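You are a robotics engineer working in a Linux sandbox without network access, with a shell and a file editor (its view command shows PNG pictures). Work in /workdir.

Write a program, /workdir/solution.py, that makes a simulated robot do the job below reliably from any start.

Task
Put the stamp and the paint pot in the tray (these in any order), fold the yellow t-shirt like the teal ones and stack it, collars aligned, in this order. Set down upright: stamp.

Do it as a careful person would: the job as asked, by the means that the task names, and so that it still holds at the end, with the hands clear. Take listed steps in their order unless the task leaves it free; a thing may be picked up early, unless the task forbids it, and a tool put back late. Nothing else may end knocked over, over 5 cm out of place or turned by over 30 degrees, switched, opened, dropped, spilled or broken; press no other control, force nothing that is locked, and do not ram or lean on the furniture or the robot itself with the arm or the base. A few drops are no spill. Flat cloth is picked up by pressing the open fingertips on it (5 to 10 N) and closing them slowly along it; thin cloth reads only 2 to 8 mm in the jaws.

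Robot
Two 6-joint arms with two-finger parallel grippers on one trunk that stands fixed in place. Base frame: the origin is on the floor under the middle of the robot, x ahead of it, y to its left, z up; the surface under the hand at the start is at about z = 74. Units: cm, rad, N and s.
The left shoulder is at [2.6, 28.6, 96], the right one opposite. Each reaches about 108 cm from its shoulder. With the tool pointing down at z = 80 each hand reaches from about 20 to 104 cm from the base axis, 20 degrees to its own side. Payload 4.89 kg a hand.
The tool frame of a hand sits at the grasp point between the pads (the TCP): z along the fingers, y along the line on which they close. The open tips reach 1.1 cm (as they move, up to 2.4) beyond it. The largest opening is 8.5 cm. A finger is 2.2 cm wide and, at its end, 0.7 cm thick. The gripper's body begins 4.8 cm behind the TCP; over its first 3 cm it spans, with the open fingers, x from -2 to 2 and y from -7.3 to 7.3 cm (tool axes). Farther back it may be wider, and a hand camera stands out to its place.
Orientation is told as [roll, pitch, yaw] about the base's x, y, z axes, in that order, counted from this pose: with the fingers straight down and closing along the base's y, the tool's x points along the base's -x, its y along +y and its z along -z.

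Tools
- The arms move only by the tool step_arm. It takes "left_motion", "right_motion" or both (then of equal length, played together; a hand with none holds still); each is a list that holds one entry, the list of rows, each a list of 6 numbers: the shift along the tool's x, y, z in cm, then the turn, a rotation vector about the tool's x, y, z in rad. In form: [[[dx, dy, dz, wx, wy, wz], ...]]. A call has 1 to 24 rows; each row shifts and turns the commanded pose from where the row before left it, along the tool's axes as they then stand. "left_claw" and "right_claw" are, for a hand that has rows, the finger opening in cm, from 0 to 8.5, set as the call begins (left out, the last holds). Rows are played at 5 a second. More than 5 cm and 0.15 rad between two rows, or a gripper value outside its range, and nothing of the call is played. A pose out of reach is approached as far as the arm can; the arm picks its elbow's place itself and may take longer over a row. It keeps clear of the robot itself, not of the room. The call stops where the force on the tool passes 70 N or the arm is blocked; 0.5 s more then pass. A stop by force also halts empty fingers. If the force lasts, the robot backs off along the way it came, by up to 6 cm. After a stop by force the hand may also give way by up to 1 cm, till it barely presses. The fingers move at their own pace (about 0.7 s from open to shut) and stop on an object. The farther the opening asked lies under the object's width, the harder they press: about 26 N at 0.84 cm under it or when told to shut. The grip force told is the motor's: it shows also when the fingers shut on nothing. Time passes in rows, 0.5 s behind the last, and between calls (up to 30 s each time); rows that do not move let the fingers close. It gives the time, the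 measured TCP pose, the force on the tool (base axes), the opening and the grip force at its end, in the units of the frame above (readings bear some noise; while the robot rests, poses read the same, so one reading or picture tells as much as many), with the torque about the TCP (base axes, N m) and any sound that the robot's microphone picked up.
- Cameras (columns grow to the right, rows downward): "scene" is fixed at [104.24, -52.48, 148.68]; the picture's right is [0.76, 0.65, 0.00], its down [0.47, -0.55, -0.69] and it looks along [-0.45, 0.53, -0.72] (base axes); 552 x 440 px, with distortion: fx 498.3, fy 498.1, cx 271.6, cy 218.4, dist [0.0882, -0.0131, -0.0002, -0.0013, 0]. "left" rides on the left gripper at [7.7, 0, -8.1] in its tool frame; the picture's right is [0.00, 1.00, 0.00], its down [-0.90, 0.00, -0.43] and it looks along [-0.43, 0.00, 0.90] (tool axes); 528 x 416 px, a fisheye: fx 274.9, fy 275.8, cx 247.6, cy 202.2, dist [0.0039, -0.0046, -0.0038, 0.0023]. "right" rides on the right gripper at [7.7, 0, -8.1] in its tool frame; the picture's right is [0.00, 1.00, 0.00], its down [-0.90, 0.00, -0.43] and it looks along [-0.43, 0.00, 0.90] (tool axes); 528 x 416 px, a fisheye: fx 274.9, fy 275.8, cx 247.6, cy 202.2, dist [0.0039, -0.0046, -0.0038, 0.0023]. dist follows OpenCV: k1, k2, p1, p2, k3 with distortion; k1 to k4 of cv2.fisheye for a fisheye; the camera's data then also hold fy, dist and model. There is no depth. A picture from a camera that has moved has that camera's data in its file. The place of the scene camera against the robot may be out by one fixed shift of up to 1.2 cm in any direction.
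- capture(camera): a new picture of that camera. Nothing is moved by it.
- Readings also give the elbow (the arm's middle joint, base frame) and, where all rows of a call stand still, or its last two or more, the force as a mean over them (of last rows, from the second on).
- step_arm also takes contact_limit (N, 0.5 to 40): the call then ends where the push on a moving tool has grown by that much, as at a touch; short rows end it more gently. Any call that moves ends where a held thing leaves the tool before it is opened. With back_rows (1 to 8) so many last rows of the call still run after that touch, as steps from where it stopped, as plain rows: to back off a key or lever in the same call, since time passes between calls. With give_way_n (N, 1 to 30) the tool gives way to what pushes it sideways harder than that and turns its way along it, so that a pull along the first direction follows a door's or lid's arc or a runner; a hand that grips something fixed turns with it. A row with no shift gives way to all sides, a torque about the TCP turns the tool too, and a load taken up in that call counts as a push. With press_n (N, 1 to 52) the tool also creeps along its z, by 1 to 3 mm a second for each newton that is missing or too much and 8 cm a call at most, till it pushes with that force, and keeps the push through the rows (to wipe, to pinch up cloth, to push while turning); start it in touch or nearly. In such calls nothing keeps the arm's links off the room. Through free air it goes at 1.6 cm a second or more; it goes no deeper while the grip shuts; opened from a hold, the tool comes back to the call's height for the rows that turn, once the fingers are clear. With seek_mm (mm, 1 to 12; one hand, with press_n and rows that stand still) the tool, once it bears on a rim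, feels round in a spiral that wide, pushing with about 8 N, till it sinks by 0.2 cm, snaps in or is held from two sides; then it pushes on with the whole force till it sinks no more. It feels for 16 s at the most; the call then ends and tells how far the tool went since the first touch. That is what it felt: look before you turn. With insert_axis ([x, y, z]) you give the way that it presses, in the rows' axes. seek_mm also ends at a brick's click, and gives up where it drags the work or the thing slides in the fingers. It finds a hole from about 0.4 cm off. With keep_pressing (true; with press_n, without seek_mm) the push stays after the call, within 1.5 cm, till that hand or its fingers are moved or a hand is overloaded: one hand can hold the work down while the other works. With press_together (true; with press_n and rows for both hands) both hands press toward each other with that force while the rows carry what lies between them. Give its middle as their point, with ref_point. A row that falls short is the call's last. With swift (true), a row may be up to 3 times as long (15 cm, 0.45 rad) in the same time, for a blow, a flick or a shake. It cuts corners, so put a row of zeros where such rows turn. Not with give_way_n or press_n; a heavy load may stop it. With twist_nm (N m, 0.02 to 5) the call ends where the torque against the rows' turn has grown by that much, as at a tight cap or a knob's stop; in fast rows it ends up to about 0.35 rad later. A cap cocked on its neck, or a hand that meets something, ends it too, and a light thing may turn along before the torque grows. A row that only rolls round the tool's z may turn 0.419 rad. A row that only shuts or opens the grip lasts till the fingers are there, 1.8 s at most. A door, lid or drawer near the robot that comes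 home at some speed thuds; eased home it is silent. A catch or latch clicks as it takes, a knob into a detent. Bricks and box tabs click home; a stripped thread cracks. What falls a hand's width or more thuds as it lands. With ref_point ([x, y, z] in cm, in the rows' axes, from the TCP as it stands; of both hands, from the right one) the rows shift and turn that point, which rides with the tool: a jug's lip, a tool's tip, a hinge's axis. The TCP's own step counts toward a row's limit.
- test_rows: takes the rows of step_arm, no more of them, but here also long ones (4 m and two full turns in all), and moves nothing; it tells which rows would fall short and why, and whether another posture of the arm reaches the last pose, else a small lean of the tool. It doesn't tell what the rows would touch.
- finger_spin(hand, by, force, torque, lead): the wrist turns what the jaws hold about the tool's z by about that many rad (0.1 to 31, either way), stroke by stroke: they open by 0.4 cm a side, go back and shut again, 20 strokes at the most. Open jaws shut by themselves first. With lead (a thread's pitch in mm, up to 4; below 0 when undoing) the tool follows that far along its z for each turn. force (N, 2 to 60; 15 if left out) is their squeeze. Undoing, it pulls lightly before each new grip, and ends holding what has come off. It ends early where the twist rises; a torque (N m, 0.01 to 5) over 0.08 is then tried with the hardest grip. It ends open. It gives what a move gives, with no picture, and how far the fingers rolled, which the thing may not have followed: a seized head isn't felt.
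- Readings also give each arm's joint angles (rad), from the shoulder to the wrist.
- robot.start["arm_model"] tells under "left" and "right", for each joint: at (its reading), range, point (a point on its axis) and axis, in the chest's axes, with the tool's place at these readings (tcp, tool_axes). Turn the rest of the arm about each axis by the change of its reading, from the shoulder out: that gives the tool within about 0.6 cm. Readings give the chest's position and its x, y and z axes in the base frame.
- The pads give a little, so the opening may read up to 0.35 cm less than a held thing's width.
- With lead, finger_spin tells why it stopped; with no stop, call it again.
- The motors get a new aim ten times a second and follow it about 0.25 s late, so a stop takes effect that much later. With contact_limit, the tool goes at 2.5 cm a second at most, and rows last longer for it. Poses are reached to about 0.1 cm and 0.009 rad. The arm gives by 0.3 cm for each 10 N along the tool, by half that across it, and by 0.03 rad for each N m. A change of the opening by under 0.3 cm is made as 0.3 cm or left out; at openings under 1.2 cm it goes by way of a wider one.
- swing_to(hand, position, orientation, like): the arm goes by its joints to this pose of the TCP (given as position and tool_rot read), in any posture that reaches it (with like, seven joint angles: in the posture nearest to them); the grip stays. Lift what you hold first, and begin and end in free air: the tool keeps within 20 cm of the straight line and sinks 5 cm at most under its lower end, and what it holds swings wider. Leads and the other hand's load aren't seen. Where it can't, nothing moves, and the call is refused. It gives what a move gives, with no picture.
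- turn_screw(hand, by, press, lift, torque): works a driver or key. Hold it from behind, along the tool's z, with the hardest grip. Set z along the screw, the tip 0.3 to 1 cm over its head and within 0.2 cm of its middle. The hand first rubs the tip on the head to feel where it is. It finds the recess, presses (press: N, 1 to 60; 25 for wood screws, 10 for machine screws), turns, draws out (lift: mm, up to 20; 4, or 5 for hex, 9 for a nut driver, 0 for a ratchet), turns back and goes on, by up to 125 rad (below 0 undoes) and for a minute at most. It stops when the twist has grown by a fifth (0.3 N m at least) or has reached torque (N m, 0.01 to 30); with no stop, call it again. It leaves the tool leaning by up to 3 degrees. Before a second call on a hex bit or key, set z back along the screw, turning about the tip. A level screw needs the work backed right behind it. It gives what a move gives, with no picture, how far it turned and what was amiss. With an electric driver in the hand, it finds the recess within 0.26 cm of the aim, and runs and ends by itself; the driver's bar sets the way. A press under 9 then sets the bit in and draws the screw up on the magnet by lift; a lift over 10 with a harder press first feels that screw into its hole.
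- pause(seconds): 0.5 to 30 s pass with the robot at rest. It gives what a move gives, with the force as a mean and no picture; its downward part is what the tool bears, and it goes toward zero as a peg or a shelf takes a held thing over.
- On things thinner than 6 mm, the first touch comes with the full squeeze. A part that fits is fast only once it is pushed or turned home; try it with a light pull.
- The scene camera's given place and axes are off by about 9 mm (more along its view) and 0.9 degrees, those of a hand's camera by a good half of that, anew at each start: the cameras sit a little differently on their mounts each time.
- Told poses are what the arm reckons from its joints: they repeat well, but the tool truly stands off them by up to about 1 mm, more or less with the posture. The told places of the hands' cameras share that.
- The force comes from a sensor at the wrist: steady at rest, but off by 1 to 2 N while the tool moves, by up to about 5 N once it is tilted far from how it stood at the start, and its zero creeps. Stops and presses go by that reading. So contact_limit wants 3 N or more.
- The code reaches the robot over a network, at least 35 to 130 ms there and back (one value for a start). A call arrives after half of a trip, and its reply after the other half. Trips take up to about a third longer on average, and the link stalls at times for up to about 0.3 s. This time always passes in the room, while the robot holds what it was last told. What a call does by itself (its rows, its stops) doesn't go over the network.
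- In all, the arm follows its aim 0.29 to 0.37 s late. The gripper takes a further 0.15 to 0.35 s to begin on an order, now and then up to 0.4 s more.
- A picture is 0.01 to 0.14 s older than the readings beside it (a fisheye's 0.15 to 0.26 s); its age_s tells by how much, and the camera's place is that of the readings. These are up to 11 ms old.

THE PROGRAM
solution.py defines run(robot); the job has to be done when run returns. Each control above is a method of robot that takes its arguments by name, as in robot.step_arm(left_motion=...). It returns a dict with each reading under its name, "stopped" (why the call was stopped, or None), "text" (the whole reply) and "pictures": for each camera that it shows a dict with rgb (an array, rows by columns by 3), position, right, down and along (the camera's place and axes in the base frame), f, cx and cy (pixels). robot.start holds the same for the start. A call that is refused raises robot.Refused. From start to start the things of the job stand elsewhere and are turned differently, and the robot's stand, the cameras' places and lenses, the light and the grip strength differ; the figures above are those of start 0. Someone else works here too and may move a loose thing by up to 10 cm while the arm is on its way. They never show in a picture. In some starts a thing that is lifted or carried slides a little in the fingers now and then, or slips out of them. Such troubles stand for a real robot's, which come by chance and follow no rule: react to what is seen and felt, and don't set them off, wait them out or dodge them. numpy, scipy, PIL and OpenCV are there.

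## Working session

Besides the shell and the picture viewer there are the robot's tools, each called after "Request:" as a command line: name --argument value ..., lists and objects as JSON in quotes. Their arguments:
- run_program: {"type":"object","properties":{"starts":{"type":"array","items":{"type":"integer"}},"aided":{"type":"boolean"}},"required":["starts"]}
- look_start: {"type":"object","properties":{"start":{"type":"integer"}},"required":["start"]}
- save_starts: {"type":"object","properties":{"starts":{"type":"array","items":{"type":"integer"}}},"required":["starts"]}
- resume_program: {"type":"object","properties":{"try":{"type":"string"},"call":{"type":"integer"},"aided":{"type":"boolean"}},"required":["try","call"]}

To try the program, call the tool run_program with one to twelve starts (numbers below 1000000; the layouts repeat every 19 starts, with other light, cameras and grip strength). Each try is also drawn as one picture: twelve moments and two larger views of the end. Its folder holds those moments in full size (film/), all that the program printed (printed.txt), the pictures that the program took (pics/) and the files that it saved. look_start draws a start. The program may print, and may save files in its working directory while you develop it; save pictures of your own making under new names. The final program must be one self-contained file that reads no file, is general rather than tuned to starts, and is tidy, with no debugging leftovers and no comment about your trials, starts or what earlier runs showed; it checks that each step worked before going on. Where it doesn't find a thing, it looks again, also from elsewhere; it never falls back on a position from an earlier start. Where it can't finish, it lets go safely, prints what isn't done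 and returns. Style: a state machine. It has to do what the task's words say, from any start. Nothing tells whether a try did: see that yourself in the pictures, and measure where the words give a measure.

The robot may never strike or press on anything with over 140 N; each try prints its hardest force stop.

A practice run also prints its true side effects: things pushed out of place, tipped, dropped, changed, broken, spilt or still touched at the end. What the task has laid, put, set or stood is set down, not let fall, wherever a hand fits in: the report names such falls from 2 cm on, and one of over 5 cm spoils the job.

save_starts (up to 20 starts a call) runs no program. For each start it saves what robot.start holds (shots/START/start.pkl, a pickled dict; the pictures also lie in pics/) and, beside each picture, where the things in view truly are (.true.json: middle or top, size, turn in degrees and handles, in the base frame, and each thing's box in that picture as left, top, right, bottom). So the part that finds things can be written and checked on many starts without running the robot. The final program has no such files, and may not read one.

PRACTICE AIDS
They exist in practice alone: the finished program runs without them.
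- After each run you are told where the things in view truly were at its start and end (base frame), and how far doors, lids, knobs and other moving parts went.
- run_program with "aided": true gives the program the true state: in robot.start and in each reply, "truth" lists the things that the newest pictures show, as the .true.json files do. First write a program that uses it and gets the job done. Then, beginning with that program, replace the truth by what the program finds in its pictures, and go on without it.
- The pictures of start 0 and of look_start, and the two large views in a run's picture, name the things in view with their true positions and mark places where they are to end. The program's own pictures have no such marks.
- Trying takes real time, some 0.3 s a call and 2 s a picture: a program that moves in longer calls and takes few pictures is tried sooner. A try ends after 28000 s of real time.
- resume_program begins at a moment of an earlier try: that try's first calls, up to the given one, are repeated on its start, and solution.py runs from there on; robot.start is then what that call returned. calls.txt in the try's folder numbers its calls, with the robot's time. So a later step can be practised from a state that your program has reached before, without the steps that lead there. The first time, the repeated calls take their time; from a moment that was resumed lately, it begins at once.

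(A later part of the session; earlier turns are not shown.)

View /workdir/viz/m0.png

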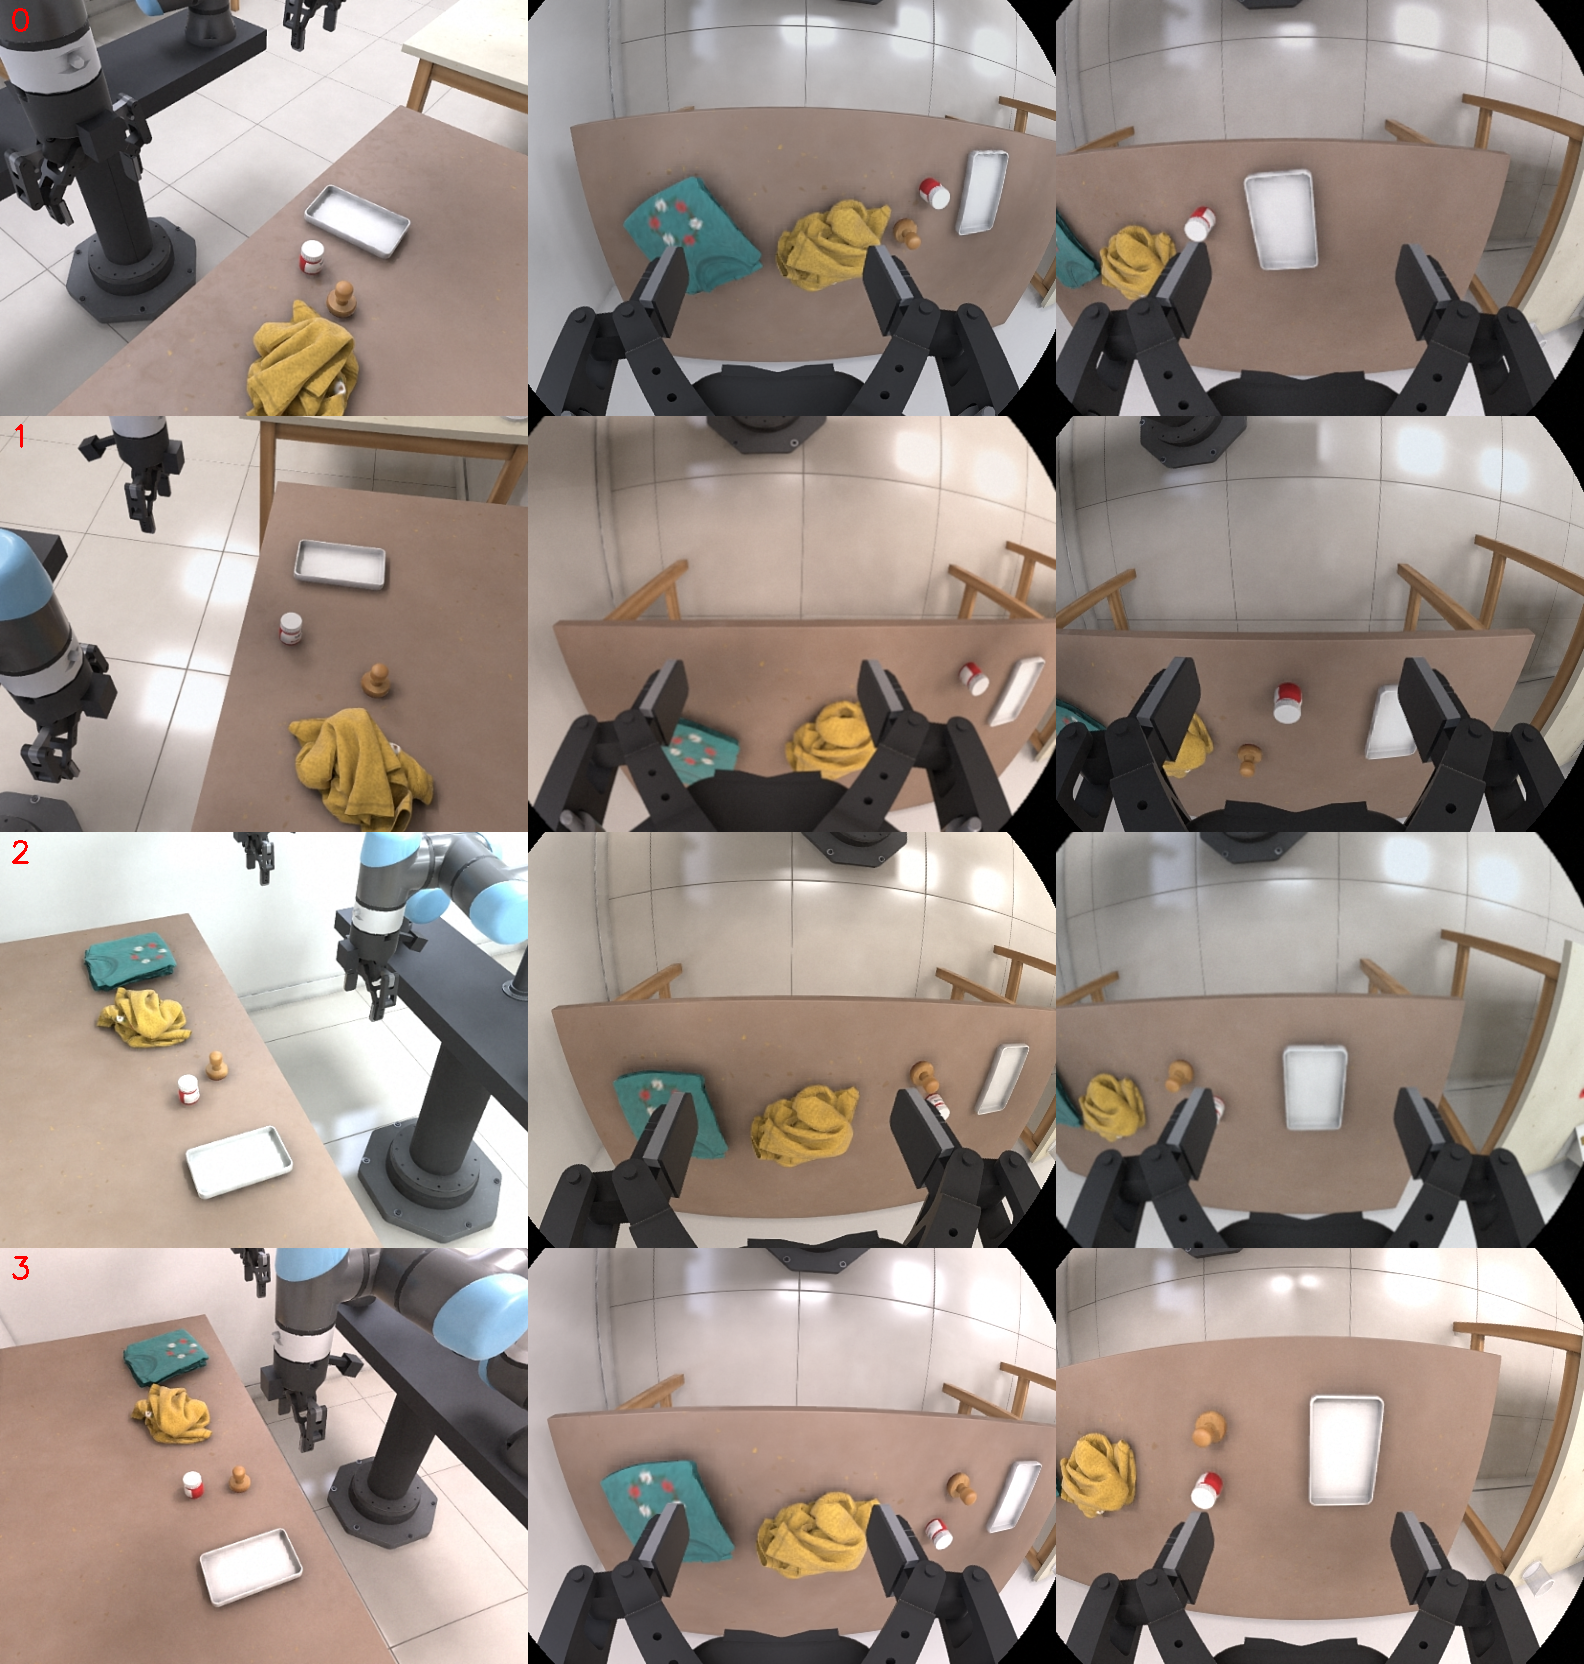

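View /workdir/viz/m1.png

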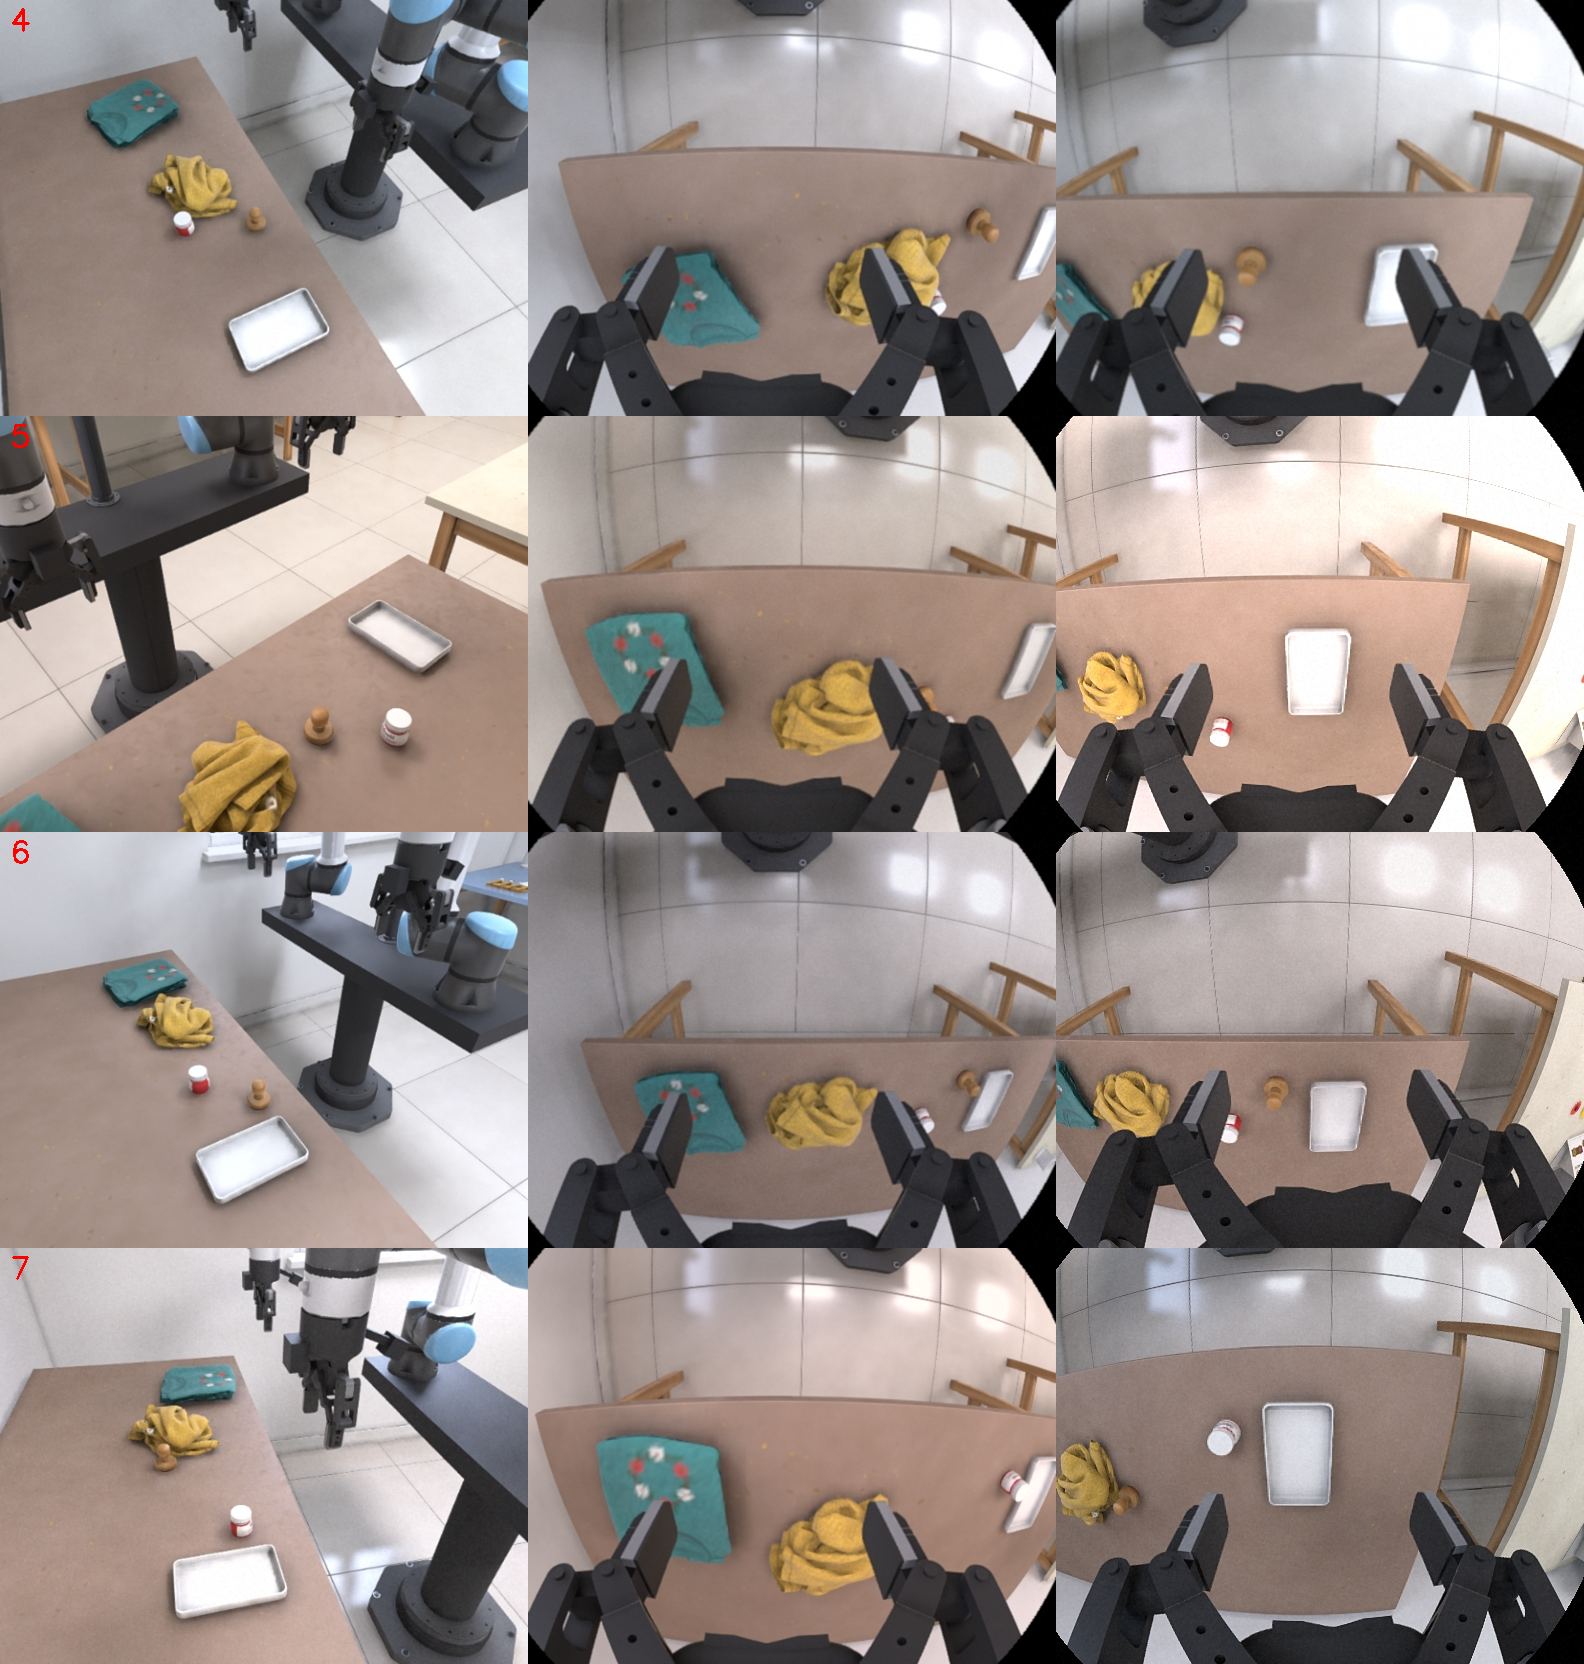

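View /workdir/viz/m3.png

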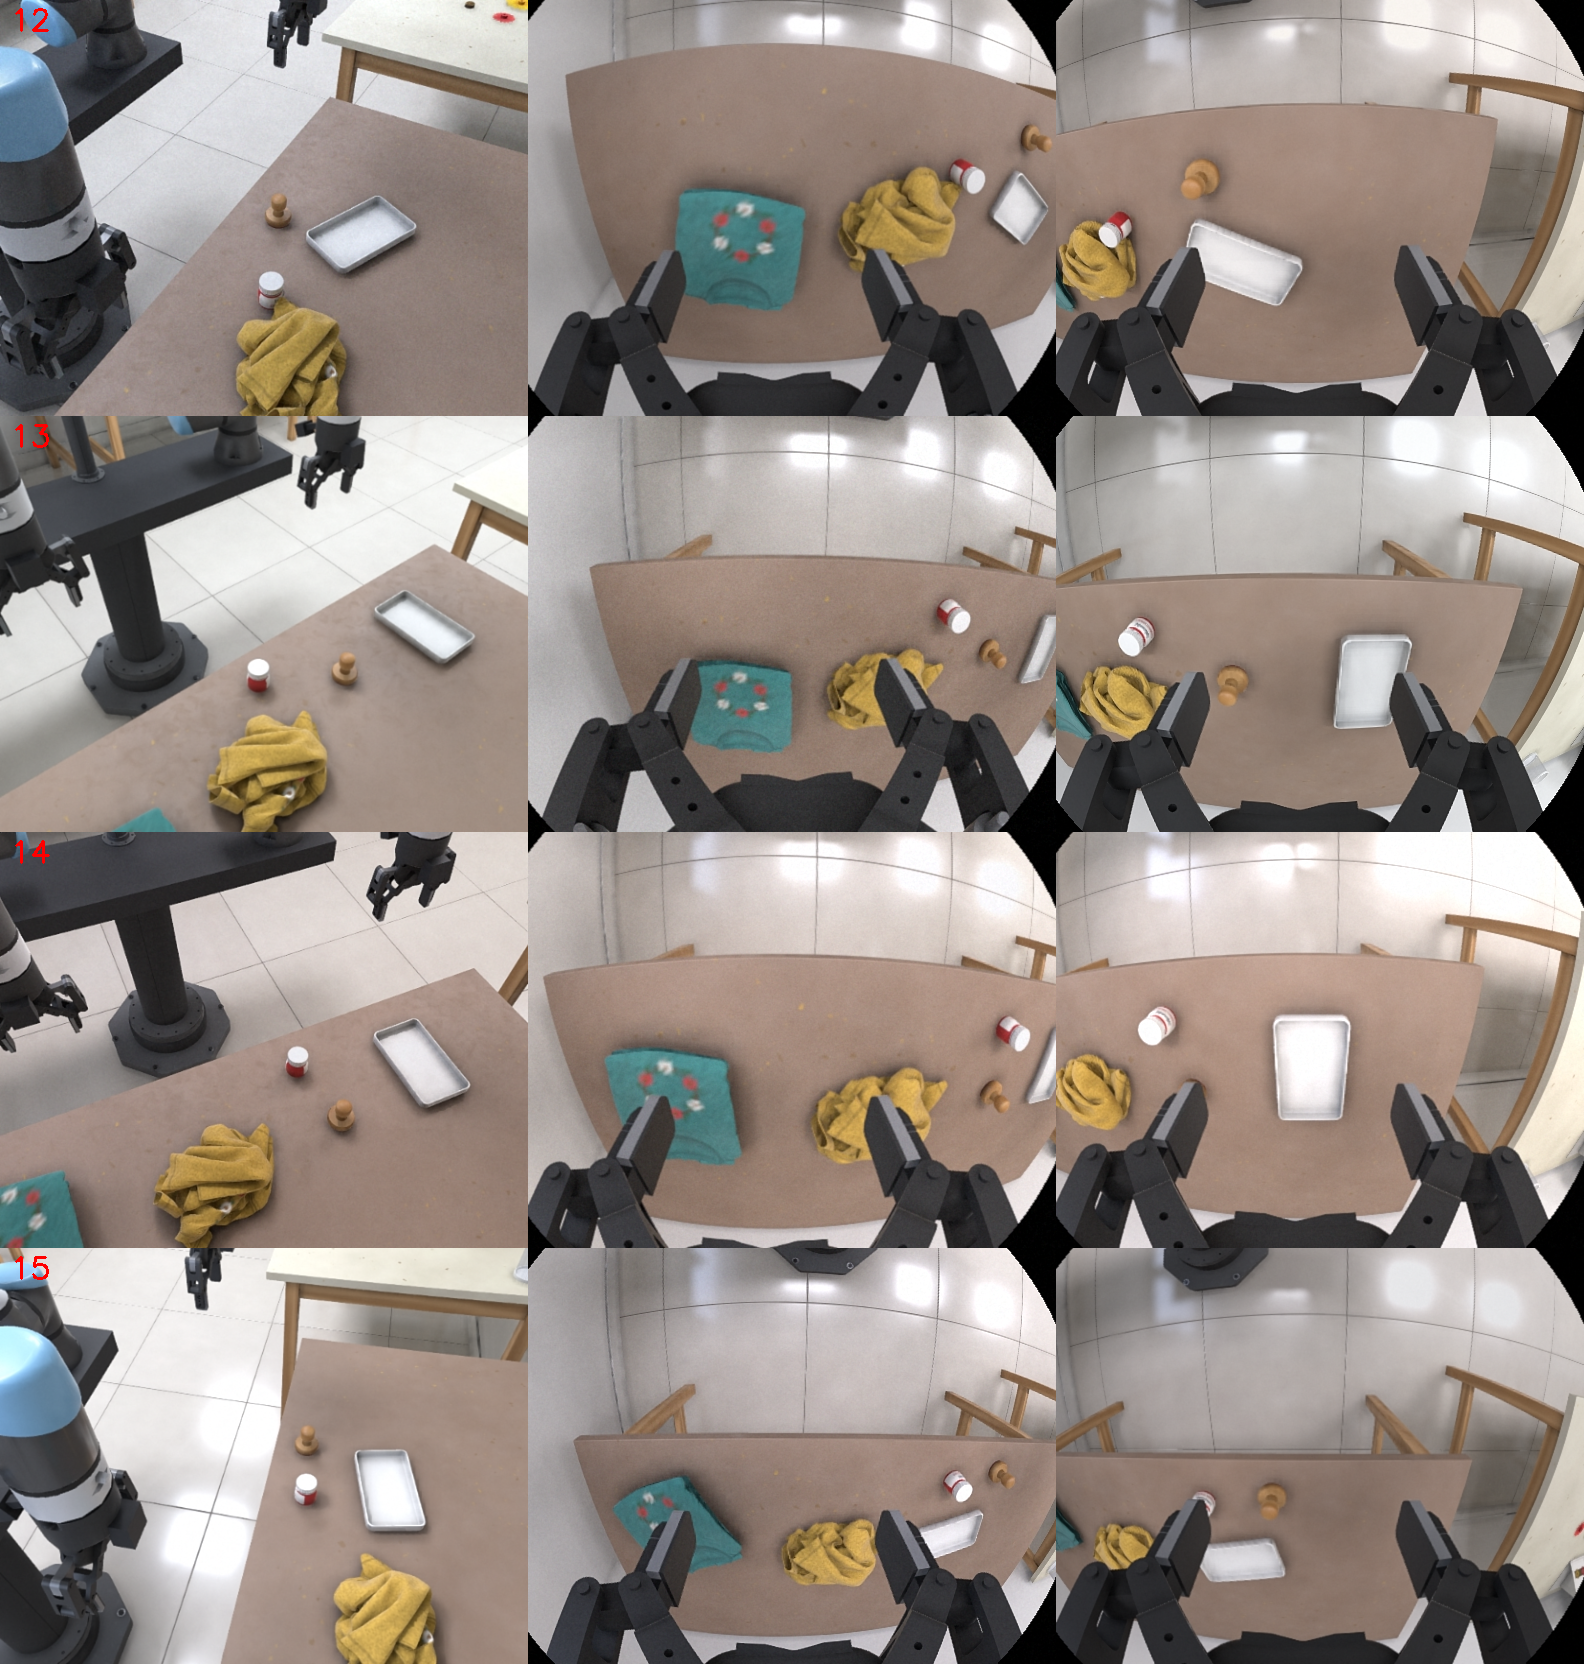

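```bash
cd /workdir; cat > dev/base.py <<'E'
import numpy as np, cv2, time
from scipy.spatial.transform import Rotation as Rot, Slerp
R0=np.diag([-1.,1.,-1.])
def rot(roll=0,pitch=0,yaw=0): return Rot.from_euler('xyz',[roll,pitch,yaw]).as_matrix()@R0
def Rz(a): return Rot.from_rotvec([0,0,a]).as_matrix()
def project(cam,P):
    d=np.asarray(P,float)-cam['position']
    x,y,z=d@cam['right'],d@cam['down'],d@cam['along']
    k=cam['dist']
    if cam['model']=='fisheye':
        r=np.hypot(x,y)+1e-9; t=np.arctan2(r,z); t2=t*t
        s=t*(1+t2*(k[0]+t2*(k[1]+t2*(k[2]+t2*k[3]))))/r
        u,v=x*s,y*s
    else:
        z=np.maximum(z,1e-3);a,b=x/z,y/z; r2=np.minimum(a*a+b*b,2); s=1+r2*(k[0]+r2*(k[1]+r2*k[4]))
        u=a*s+2*k[2]*a*b+k[3]*(r2+2*a*a); v=b*s+k[2]*(r2+2*b*b)+2*k[3]*a*b
    return np.stack([cam['cx']+cam['f']*u,cam['cy']+cam['fy']*v],-1)
def ortho(cam,x0=50,x1=130,y0=-80,y1=80,z=74.3,res=0.2):
    xs=np.arange(x1,x0,-res); ys=np.arange(y1,y0,-res)
    X,Y=np.meshgrid(xs,ys,indexing='ij')
    uv=project(cam,np.stack([X,Y,np.full_like(X,z)],-1)).astype(np.float32)
    return cv2.remap(cam['rgb'],uv[...,0],uv[...,1],cv2.INTER_CUBIC)
class Bot:
    def __init__(s,robot):
        s.r=robot; s.last=robot.start; s.cmd={}; s.truth=robot.start.get('truth'); s.n=0
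        for h in('left','right'): s.sync(h)
    def pose(s,h): return np.array(s.last[h+'_position'],float),rot(*s.last[h+'_tool_rot'])
    def sync(s,h): s.cmd[h]=s.pose(h)
    def note(s,o):
        if 'left_position' in o: s.last=o
        if o.get('truth'): s.truth=o['truth']
        return o
    def cap(s,c):
        o=s.note(s.r.capture(camera=c)); return o['pictures'][c]
    def shirt(s):
        for t in s.truth or []:
            if t['name']=='yellow t-shirt': return t
    def play(s,paths,claw={},**kw):
        n=len(next(iter(paths.values()))); o=None
        for i in range(0,n,24):
            a=dict(kw)
            for h,ps in paths.items():
                rows=[]; p,R=s.cmd[h]
                for q,Q in ps[i:i+24]:
                    rows.append([float(v) for v in np.r_[R.T@(q-p),Rot.from_matrix(R.T@Q).as_rotvec()]]); p,R=q,Q
                a[h+'_motion']=[rows]; s.cmd[h]=(p,R)
                if h in claw: a[h+'_claw']=float(claw[h])
            t=time.time(); t0=s.last['t']; o=s.note(s.r.step_arm(**a))
            print(f"  [{o['t']:.1f} +{o['t']-t0:.1f}s real {time.time()-t:.1f}]",*[f"{h[0]} {o[h+'_position']} F{o[h+'_ft_force']} gap {o[h+'_finger_gap']} gf {o[h+'_grip_force']}" for h in paths],o['stopped'] or '',list(o.get('pictures') or []))
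            if o['stopped'] or 'press_n' in kw:
                for h in paths: s.sync(h)
                if o['stopped']: break
        return o
    def move(s,claw={},step=4.5,turn=0.14,hold=0,**kw):
        goals={h:kw.pop(h) for h in('left','right') if h in kw}
        goals={h:(g if isinstance(g,list) else [g]) for h,g in goals.items()}
        paths={h:[] for h in goals}; cur={h:s.cmd[h] for h in goals}
        for k in range(len(next(iter(goals.values())))):
            seg={}
            for h in goals:
                q,Q=goals[h][k]; p,R=cur[h]
                q=p if q is None else np.array(q,float); Q=R if Q is None else Q
                seg[h]=(p,R,q,Rot.from_matrix(R.T@Q).as_rotvec()); cur[h]=(q,Q)
            n=max(1,*[int(np.ceil(max(np.linalg.norm(q-p)/step,np.linalg.norm(w)/turn))) for p,R,q,w in seg.values()])
            for h,(p,R,q,w) in seg.items():
                paths[h]+=[(p+(q-p)*i/n,R@Rot.from_rotvec(w*i/n).as_matrix()) for i in range(1,n+1)]
        for h in paths: paths[h]+=[paths[h][-1]]*hold
        return s.play(paths,claw,**kw)
    def still(s,hands,n=1,claw=None,**kw):
        return s.play({h:[s.cmd[h]]*n for h in hands},{} if claw is None else {h:claw for h in hands},**kw)
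def save(name,rgb): cv2.imwrite(name,np.ascontiguousarray(rgb[...,::-1]))
E
cat > /tmp/e.py <<'E'
def run(robot):
    import os; print(os.getcwd(), os.listdir('.'), os.path.exists('/workdir/dev'))
    b=Bot(robot); print(robot.start.keys()); print(b.truth)
    b.move(right=((92,-23,112),rot(0,-0.45,0)),left=((80,35,125),rot(0,-0.45,0)))
    print(b.last['text'])
    for c in('right','left'):
        t=time.time(); p=b.cap(c); print(time.time()-t); save(f'o_{c}.png',ortho(p))
    b.move(right=((95,-23,95),rot(0,-0.45,0)))
    p=b.cap('right'); save('o_heap.png',ortho(p,70,110,-45,0,76,0.05))
    b.move(right=((95,-50,95),rot(0,-0.45,0)))
    p=b.cap('right'); save('o_pile.png',ortho(p,65,110,-72,-28,78,0.05))
    print(b.truth)
E
cat dev/base.py /tmp/e.py > solution.py
```

```text
(no output)
```

Request:
run_program --starts '[0]' --aided true

```text
start 0: the program ran to its end; ended at 8 s after 7 calls; force stops 0; side effects: none; picture: runs/002_start0/film.png
truly, at the start (base frame, cm): stamp middle [85.9, -7.9, 77.1], turned 109.0 degrees; tray top [77.3, 10.6, 74.4], turned -85.0 degrees; paint pot middle [76.7, -4.3, 76.7], turned 123.0 degrees; yellow t-shirt middle [88.8, -23.2, 77.0], its own corners (two of the hem, then the upper outer ends) [[81.1, -21.0, 74.2], [87.6, -26.1, 74.5], [87.4, -31.8, 74.1], [83.5, -14.2, 74.1]], the middle of its top edge [98.7, -25.9, 74.9], 18% lying open; tray middle [77.3, 10.6, 75.1], turned -85.0 degrees; folded teal t-shirt middle [87.2, -50.3, 77.1], turned -60.0 degrees; folded teal t-shirt middle [88.4, -50.4, 75.0], turned -62.0 degrees
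truly, at the end (base frame, cm): stamp middle [85.9, -7.9, 77.1], turned 109.0 degrees; tray top [77.3, 10.6, 74.4], turned -85.0 degrees; paint pot middle [76.7, -4.3, 76.7], turned 123.0 degrees; yellow t-shirt middle [88.8, -23.2, 77.0], its own corners (two of the hem, then the upper outer ends) [[81.1, -21.0, 74.2], [87.6, -26.1, 74.5], [87.4, -31.8, 74.1], [83.5, -14.2, 74.1]], the middle of its top edge [98.7, -25.9, 74.9], 18% lying open; folded teal t-shirt middle [87.2, -50.3, 77.1], turned -60.0 degrees; folded teal t-shirt middle [88.4, -50.4, 75.0], turned -62.0 degrees
[11.0, 19.0, 2.2], 'yaw': -85.0, 'tilt': 0, 'foot_top_z': [74.0, 76.2]}, {'name': 'folded teal t-shirt', 'centre': [87.2, -50.3, 77.1], 'size': [21.5, 24.4, 2.1], 'yaw': -60.0, 'tilt': 0, 'foot_top_z': [76.1, 78.1]}, {'name': 'folded teal t-shirt', 'centre': [88.4, -50.4, 75.0], 'size': [21.5, 24.4, 2.1], 'yaw': -62.0, 'tilt': 0, 'foot_top_z': [73.8, 76.2]}]
  [3.3 +3.3s real 1.6] l [79.97, 34.93, 125.06] F[-0.2, -0.4, -0.5] gap 8.52 gf 0.0 r [92.0, -22.96, 111.97] F[-1.8, -0.1, 0.4] gap 8.52 gf 0.0  []
t: 3.3
left_position: [79.97, 34.93, 125.06]
left_tool_rot: [0.0, -0.45, -0.002]
left_ft_force: [-0.2, -0.4, -0.5]
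left_wrist_torque: [0.05, -0.02, 0.03]
left_finger_gap: 8.52
left_grip_force: 0.0
left_joint angles: [-0.101, 0.354, 0.0, 1.045, 1.848, 1.525, -0.093]
left_elbow: [20.81, 42.81, 135.81]
right_position: [92.0, -22.96, 111.97]
right_tool_rot: [0.002, -0.449, -0.005]
right_ft_force: [-1.8, -0.1, 0.4]
right_wrist_torque: [-0.02, -0.21, 0.04]
right_finger_gap: 8.52
right_grip_force: 0.0
right_joint angles: [0.073, 0.737, 0.0, 0.784, 1.967, 1.602, 0.072]
right_elbow: [34.39, -39.21, 127.5]
left joints allow a turn about the tool's z of: [2.967, -3.142]
right joints allow a turn about the tool's z of: [2.967, -2.967]
chest position: [-0.0, 0.01, 95.99]
chest axes: [[1.0, 0.0, 0.0], [0.0, 1.0, 0.0], [0.0, 0.0, 1.0]]
0.9933080673217773
1.07448410987854
  [5.4 +2.1s real 0.8] r [94.97, -22.99, 95.03] F[-2.0, 0.6, 0.8] gap 8.52 gf 0.1  []
  [7.8 +2.4s real 1.0] r [94.91, -49.99, 95.06] F[-1.3, -0.3, 0.8] gap 8.52 gf 0.0  []
[{'name': 'stamp', 'centre': [85.9, -7.9, 77.1], 'size': [5.2, 5.2, 6.3], 'yaw': 109.0, 'tilt': 0, 'foot_top_z': [74.0, 80.3]}, {'name': 'tray', 'top': [77.3, 10.6, 74.4], 'size': [10.0, 18.0], 'yaw': -85.0}, {'name': 'paint pot', 'centre': [76.7, -4.3, 76.7], 'size': [4.4, 4.4, 5.5], 'yaw': 123.0, 'tilt': 0, 'foot_top_z': [74.0, 79.5]}, {'name': 'yellow t-shirt', 'centre': [88.8, -23.2, 77.0], 'corners': [[89.1, -13.2, 74.9], [79.7, -13.5, 75.5], [87.6, -33.8, 75.3], [100.1, -27.1, 74.6]], 'top_z': 82.8, 'own_corners': [[81.1, -21.0, 74.2], [87.6, -26.1, 74.5], [87.4, -31.8, 74.1], [83.5, -14.2, 74.1]], 'lies_open': 0.18, 'neck': [98.7, -25.9, 74.9]}, {'name': 'folded teal t-shirt', 'centre': [87.2, -50.3, 77.1], 'size': [21.5, 24.4, 2.1], 'yaw': -60.0, 'tilt': 0, 'foot_top_z': [76.1, 78.1]}, {'name': 'folded teal t-shirt', 'centre': [88.4, -50.4, 75.0], 'size':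 [21.5, 24.4, 2.1], 'yaw': -62.0, 'tilt': 0, 'foot_top_z': [73.8, 76.2]}]
```

```bash
cd /workdir; find runs -type f | head -50; head -c 600 runs/002_start0/printed.txt; cat runs/002_start0/calls.txt | cut -c1-200; ls
```

```text
runs/002_start0/film/04_5s.png
runs/002_start0/film/05_5s.png
runs/002_start0/film/03_5s.png
runs/002_start0/film/10_8s.png
runs/002_start0/film/01_0s.png
runs/002_start0/film/08_5s.png
runs/002_start0/film/09_8s.png
runs/002_start0/film/02_0s.png
runs/002_start0/film/07_5s.png
runs/002_start0/film/00_0s.png
runs/002_start0/film/06_5s.png
runs/002_start0/film/11_8s.png
runs/002_start0/calls.txt
runs/002_start0/solution.py
runs/002_start0/o_left.png
runs/002_start0/o_heap.png
runs/002_start0/printed.txt
runs/002_start0/pics/000_scene.png
runs/002_start0/pics/000_left.json
runs/002_start0/pics/000_left.png
runs/002_start0/pics/003_left.json
runs/002_start0/pics/000_scene.json
runs/002_start0/pics/000_right.png
runs/002_start0/pics/002_right.png
runs/002_start0/pics/002_right.json
runs/002_start0/pics/006_right.json
runs/002_start0/pics/006_right.png
runs/002_start0/pics/008_right.json
runs/002_start0/pics/003_left.png
runs/002_start0/pics/000_right.json
runs/002_start0/pics/008_right.png
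runs/002_start0/o_right.png
runs/002_start0/o_pile.png
runs/002_start0/film.png
/workdir/runs/002_start0 ['.link', 'solution.py', 'printed.txt', 'pics'] True
dict_keys(['stopped', 'text', 't', 'left_position', 'left_tool_rot', 'left_ft_force', 'left_wrist_torque', 'left_finger_gap', 'left_grip_force', 'left_joint angles', 'left_elbow', 'right_position', 'right_tool_rot', 'right_ft_force', 'right_wrist_torque', 'right_finger_gap', 'right_grip_force', 'right_joint angles', 'right_elbow', 'chest position', 'chest axes', 'truth', 'pictures', 'arm_model'])
[{'name': 'stamp', 'centre': [85.9, -7.9, 77.1], 'size': [5.2, 5.2, 6.3], 'yaw': 109.0, 'tilt': 0, 'foot_top_z': [74.0, 801 3.3 s step_arm
2 3.4 s capture
3 3.7 s capture
4 5.4 s step_arm
5 5.5 s capture
6 7.8 s step_arm
7 7.9 s capture
dev
pics
runs
shots
solution.py
start0
viz
```

```bash
cd /workdir/runs/002_start0; python3 -c "
import cv2,numpy as np
a=cv2.imread('o_heap.png');b=cv2.imread('o_pile.png')
b=cv2.resize(b,(int(b.shape[1]*800/b.shape[0]),800))
cv2.imwrite('/workdir/viz/a.png',np.vstack([cv2.resize(np.hstack([a,b]),(1600,760)),np.hstack([cv2.imread('o_left.png'),cv2.imread('o_right.png')])]))"
```

```text
(no output)
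```

View /workdir/viz/a.png

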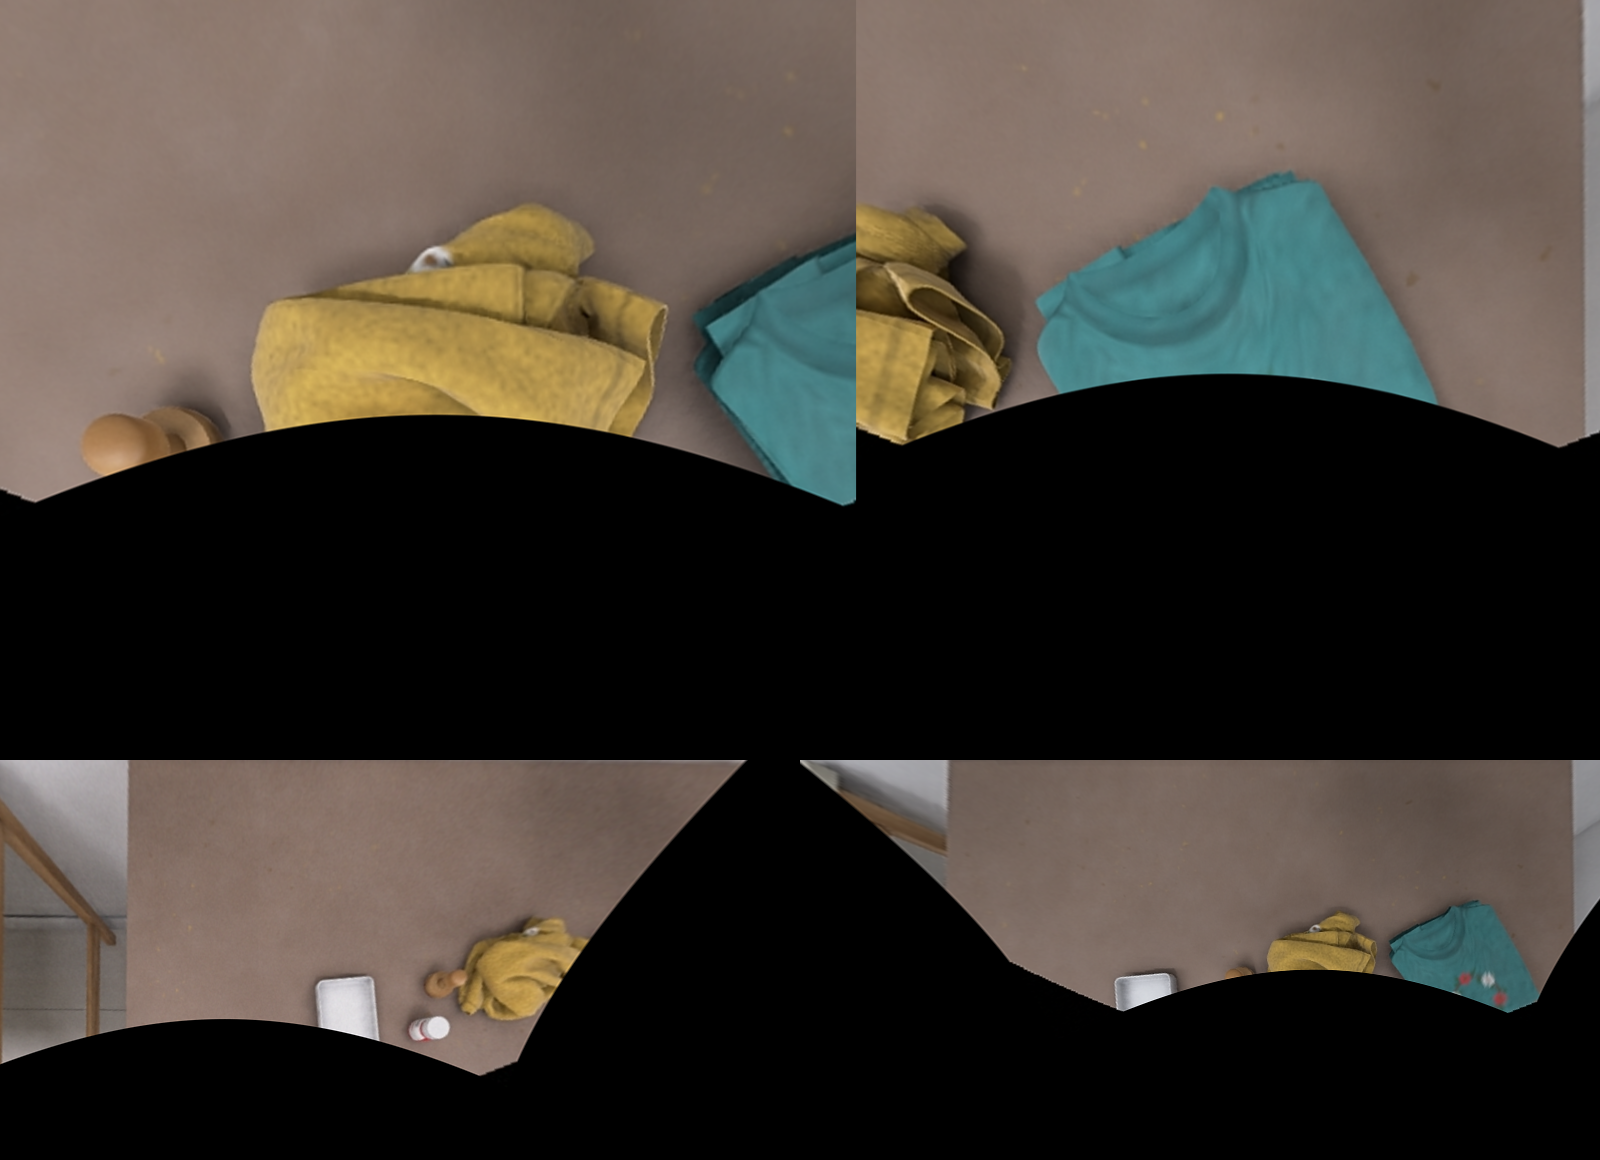

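```bash
cd /workdir; cat >> dev/base.py <<'E'
def thing(b,name,key='centre'):
    for t in b.truth:
        if t['name']==name and key in t: return t
def look_rot(h,d,up=(0,0,1)):
    """tool rotation whose camera looks along d (camera on top side)"""
    z=np.array(d,float); z/=np.linalg.norm(z); y=np.cross(z,up); y/=np.linalg.norm(y); x=np.cross(y,z)
    return np.stack([x,y,z],1)@Rot.from_rotvec([0,0.44,0]).as_matrix()
def brief(b):
    s=b.shirt()
    if s: print('   shirt',{k:s.get(k) for k in('centre','own_corners','neck','lies_open','top_z')})
def clear_aided(b):
    tray=thing(b,'tray','top'); a=np.radians(tray['yaw']+90); ax=np.array([np.cos(a),np.sin(a),0])
    items=[(thing(b,'stamp'),78.4,-4.3),(thing(b,'paint pot'),78.0,4.3)]
    for t,z,o in items:
        p=np.array(t['centre']); p[2]=z; q=np.array(tray['top'])+ax*o; q[2]=z+0.45
        b.move(left=[(p+[0,0,14],rot()),(p,None)],claw={'left':7.5})
        b.still(['left'],1,0)
        b.move(left=[(p+[0,0,9],None),(q+[0,0,9],None),(q+[0,0,1],None)])
        b.move(left=(q-[0,0,1],None),contact_limit=4)
        b.still(['left'],1,6.5)
        b.move(left=(q+[0,0,14],None))
E
cat > /tmp/e.py <<'E'
def run(robot):
    b=Bot(robot)
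    clear_aided(b)
    b.move(left=((60,35,115),rot()),right=((85,-23,108),rot()),claw={'left':8.5})
    p=b.cap('right'); save('o_heap.png',ortho(p,70,110,-45,0,78,0.05))
    b.move(right=[((87,-21,90),rot()),((87,-21,80.5),rot())],claw={'right':6})
    b.still(['right'],1,0)
    b.move(right=[((80,-21,110),rot()),((72,-18,135),rot())])
    b.still(['right'],5)
    b.cap('scene'); brief(b)
    b.move(left=((65,30,105),look_rot('left',(0.1,-1,0))))
    b.cap('left'); brief(b)
E
cat dev/base.py /tmp/e.py > solution.py
```

```text
(no output)
```

Request:
run_program --starts '[0]' --aided true

```text
start 0: the program ran to its end; ended at 43 s after 21 calls; force stops 0; side effects: market tee is still touched; picture: runs/003_start0/film.png
truly, at the start (base frame, cm): stamp middle [85.9, -7.9, 77.1], turned 109.0 degrees; tray top [77.3, 10.6, 74.4], turned -85.0 degrees; paint pot middle [76.7, -4.3, 76.7], turned 123.0 degrees; yellow t-shirt middle [88.8, -23.2, 77.0], its own corners (two of the hem, then the upper outer ends) [[81.1, -21.0, 74.2], [87.6, -26.1, 74.5], [87.4, -31.8, 74.1], [83.5, -14.2, 74.1]], the middle of its top edge [98.7, -25.9, 74.9], 18% lying open; tray middle [77.3, 10.6, 75.1], turned -85.0 degrees; folded teal t-shirt middle [87.2, -50.3, 77.1], turned -60.0 degrees; folded teal t-shirt middle [88.4, -50.4, 75.0], turned -62.0 degrees
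truly, at the end (base frame, cm): stamp middle [85.9, -7.9, 77.1], turned 109.0 degrees; tray top [77.3, 10.6, 74.4], turned -85.0 degrees; paint pot middle [76.7, -4.3, 76.7], turned 123.0 degrees; yellow t-shirt middle [75.1, -18.8, 105.8], its own corners (two of the hem, then the upper outer ends) [[69.1, -22.7, 108.7], [78.6, -25.8, 109.7], [86.2, -21.1, 89.6], [63.7, -17.7, 92.2]], the middle of its top edge [76.2, -17.6, 88.7], 12% lying open; tray middle [77.3, 10.6, 75.1], turned -85.0 degrees
  [2.7 +2.7s real 1.4] l [82.34, -4.84, 94.61] F[-0.3, 0.0, 0.2] gap 7.52 gf 0.0  []
  [4.7 +2.0s real 1.0] l [82.33, -4.84, 94.57] F[-0.2, -0.4, -0.4] gap 0.0 gf 21.1  []
  [5.7 +1.0s real 0.6] l [82.2, -4.69, 95.67] F[-0.1, 0.3, 0.3] gap 0.0 gf 21.0  []
  [7.2 +1.5s real 1.2] l [82.21, -4.7, 93.63] F[0.2, -0.4, -0.2] gap 0.0 gf 21.5  []
  [9.0 +1.8s real 0.8] l [82.23, -4.7, 93.62] F[0.2, 0.1, 0.4] gap 6.52 gf 0.0  []
  [10.0 +1.0s real 0.5] l [82.15, -4.68, 96.31] F[0.1, -0.1, 0.0] gap 6.52 gf 0.1  []
  [11.6 +1.6s real 0.7] l [82.04, -4.88, 96.38] F[-0.2, 0.3, -0.1] gap 7.52 gf 0.1  []
  [13.6 +2.0s real 1.2] l [82.07, -4.91, 96.38] F[-0.2, 0.2, 0.2] gap 0.0 gf 19.4  []
  [14.6 +1.0s real 0.5] l [81.9, -4.78, 97.4] F[-0.1, -0.3, -0.3] gap 0.0 gf 19.3  []
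  [16.1 +1.5s real 0.8] l [81.93, -4.83, 95.4] F[0.2, 0.0, 0.3] gap 0.0 gf 19.3  []
  [17.9 +1.8s real 0.8] l [81.94, -4.84, 95.4] F[-0.2, -0.2, 0.1] gap 6.56 gf 0.0  []
  [18.9 +1.0s real 0.8] l [81.82, -4.76, 98.11] F[0.0, 0.0, -0.2] gap 6.56 gf 0.0  []
  [22.5 +3.6s real 1.6] l [59.69, 19.49, 119.96] F[0.1, -0.1, 0.3] gap 8.52 gf 0.0 r [85.0, -23.06, 108.0] F[-0.5, -0.2, 0.1] gap 8.52 gf 0.1  []
  [25.5 +3.0s real 3.9] r [86.98, -21.08, 80.53] F[-0.9, -0.8, 1.6] gap 6.04 gf 0.2  []
  [32.1 +6.6s real 37.1] r [87.04, -21.03, 80.5] F[-1.1, -0.9, 1.2] gap 0.48 gf 5.7  []
  [35.3 +3.2s real 13.9] r [74.77, -19.15, 126.13] F[-0.5, -0.7, -0.3] gap 0.44 gf 4.7  []
  [37.1 +1.8s real 5.9] r [74.75, -19.14, 126.05] F[-0.5, -0.6, 0.1] gap 0.44 gf 4.9  []
   shirt {'centre': [75.0, -18.9, 105.8], 'own_corners': [[69.0, -22.7, 108.8], [78.5, -25.9, 109.8], [85.9, -21.9, 89.6], [63.5, -17.3, 92.3]], 'neck': [76.0, -17.8, 88.7], 'lies_open': 0.12, 'top_z': 125.0}
  [42.5 +5.4s real 22.7] l [64.85, 14.42, 110.14] F[-1.8, -0.8, 2.3] gap 8.52 gf 0.1  []
   shirt {'centre': [75.1, -18.8, 105.8], 'own_corners': [[69.1, -22.7, 108.7], [78.7, -25.8, 109.7], [86.2, -21.1, 89.6], [63.7, -17.8, 92.2]], 'neck': [76.2, -17.6, 88.7], 'lies_open': 0.12, 'top_z': 125.0}
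```

```bash
cd /workdir; cat $(ls -d runs/* | tail -1)/printed.txt
```

```text
  [2.7 +2.7s real 1.4] l [82.34, -4.84, 94.61] F[-0.3, 0.0, 0.2] gap 7.52 gf 0.0  []
  [4.7 +2.0s real 1.0] l [82.33, -4.84, 94.57] F[-0.2, -0.4, -0.4] gap 0.0 gf 21.1  []
  [5.7 +1.0s real 0.6] l [82.2, -4.69, 95.67] F[-0.1, 0.3, 0.3] gap 0.0 gf 21.0  []
  [7.2 +1.5s real 1.2] l [82.21, -4.7, 93.63] F[0.2, -0.4, -0.2] gap 0.0 gf 21.5  []
  [9.0 +1.8s real 0.8] l [82.23, -4.7, 93.62] F[0.2, 0.1, 0.4] gap 6.52 gf 0.0  []
  [10.0 +1.0s real 0.5] l [82.15, -4.68, 96.31] F[0.1, -0.1, 0.0] gap 6.52 gf 0.1  []
  [11.6 +1.6s real 0.7] l [82.04, -4.88, 96.38] F[-0.2, 0.3, -0.1] gap 7.52 gf 0.1  []
  [13.6 +2.0s real 1.2] l [82.07, -4.91, 96.38] F[-0.2, 0.2, 0.2] gap 0.0 gf 19.4  []
  [14.6 +1.0s real 0.5] l [81.9, -4.78, 97.4] F[-0.1, -0.3, -0.3] gap 0.0 gf 19.3  []
  [16.1 +1.5s real 0.8] l [81.93, -4.83, 95.4] F[0.2, 0.0, 0.3] gap 0.0 gf 19.3  []
  [17.9 +1.8s real 0.8] l [81.94, -4.84, 95.4] F[-0.2, -0.2, 0.1] gap 6.56 gf 0.0  []
  [18.9 +1.0s real 0.8] l [81.82, -4.76, 98.11] F[0.0, 0.0, -0.2] gap 6.56 gf 0.0  []
  [22.5 +3.6s real 1.6] l [59.69, 19.49, 119.96] F[0.1, -0.1, 0.3] gap 8.52 gf 0.0 r [85.0, -23.06, 108.0] F[-0.5, -0.2, 0.1] gap 8.52 gf 0.1  []
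  [25.5 +3.0s real 3.9] r [86.98, -21.08, 80.53] F[-0.9, -0.8, 1.6] gap 6.04 gf 0.2  []
  [32.1 +6.6s real 37.1] r [87.04, -21.03, 80.5] F[-1.1, -0.9, 1.2] gap 0.48 gf 5.7  []
  [35.3 +3.2s real 13.9] r [74.77, -19.15, 126.13] F[-0.5, -0.7, -0.3] gap 0.44 gf 4.7  []
  [37.1 +1.8s real 5.9] r [74.75, -19.14, 126.05] F[-0.5, -0.6, 0.1] gap 0.44 gf 4.9  []
   shirt {'centre': [75.0, -18.9, 105.8], 'own_corners': [[69.0, -22.7, 108.8], [78.5, -25.9, 109.8], [85.9, -21.9, 89.6], [63.5, -17.3, 92.3]], 'neck': [76.0, -17.8, 88.7], 'lies_open': 0.12, 'top_z': 125.0}
  [42.5 +5.4s real 22.7] l [64.85, 14.42, 110.14] F[-1.8, -0.8, 2.3] gap 8.52 gf 0.1  []
   shirt {'centre': [75.1, -18.8, 105.8], 'own_corners': [[69.1, -22.7, 108.7], [78.7, -25.8, 109.7], [86.2, -21.1, 89.6], [63.7, -17.8, 92.2]], 'neck': [76.2, -17.6, 88.7], 'lies_open': 0.12, 'top_z': 125.0}
```

```bash
cd /workdir/runs/003_start0; ls pics; python3 -c "
import cv2,numpy as np,glob
fs=sorted(glob.glob('pics/0[1-9]*.png'))
ims=[cv2.resize(cv2.imread(f),(792,624),interpolation=cv2.INTER_CUBIC) for f in fs]+[cv2.resize(cv2.imread('o_heap.png'),(792,624))]
cv2.imwrite('/workdir/viz/a.png',np.vstack([np.hstack(ims[:2]),np.hstack(ims[2:4])]))"
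```

```text
000_left.json
000_left.png
000_right.json
000_right.png
000_scene.json
000_scene.png
017_right.json
017_right.png
024_scene.json
024_scene.png
027_left.json
027_left.png
```

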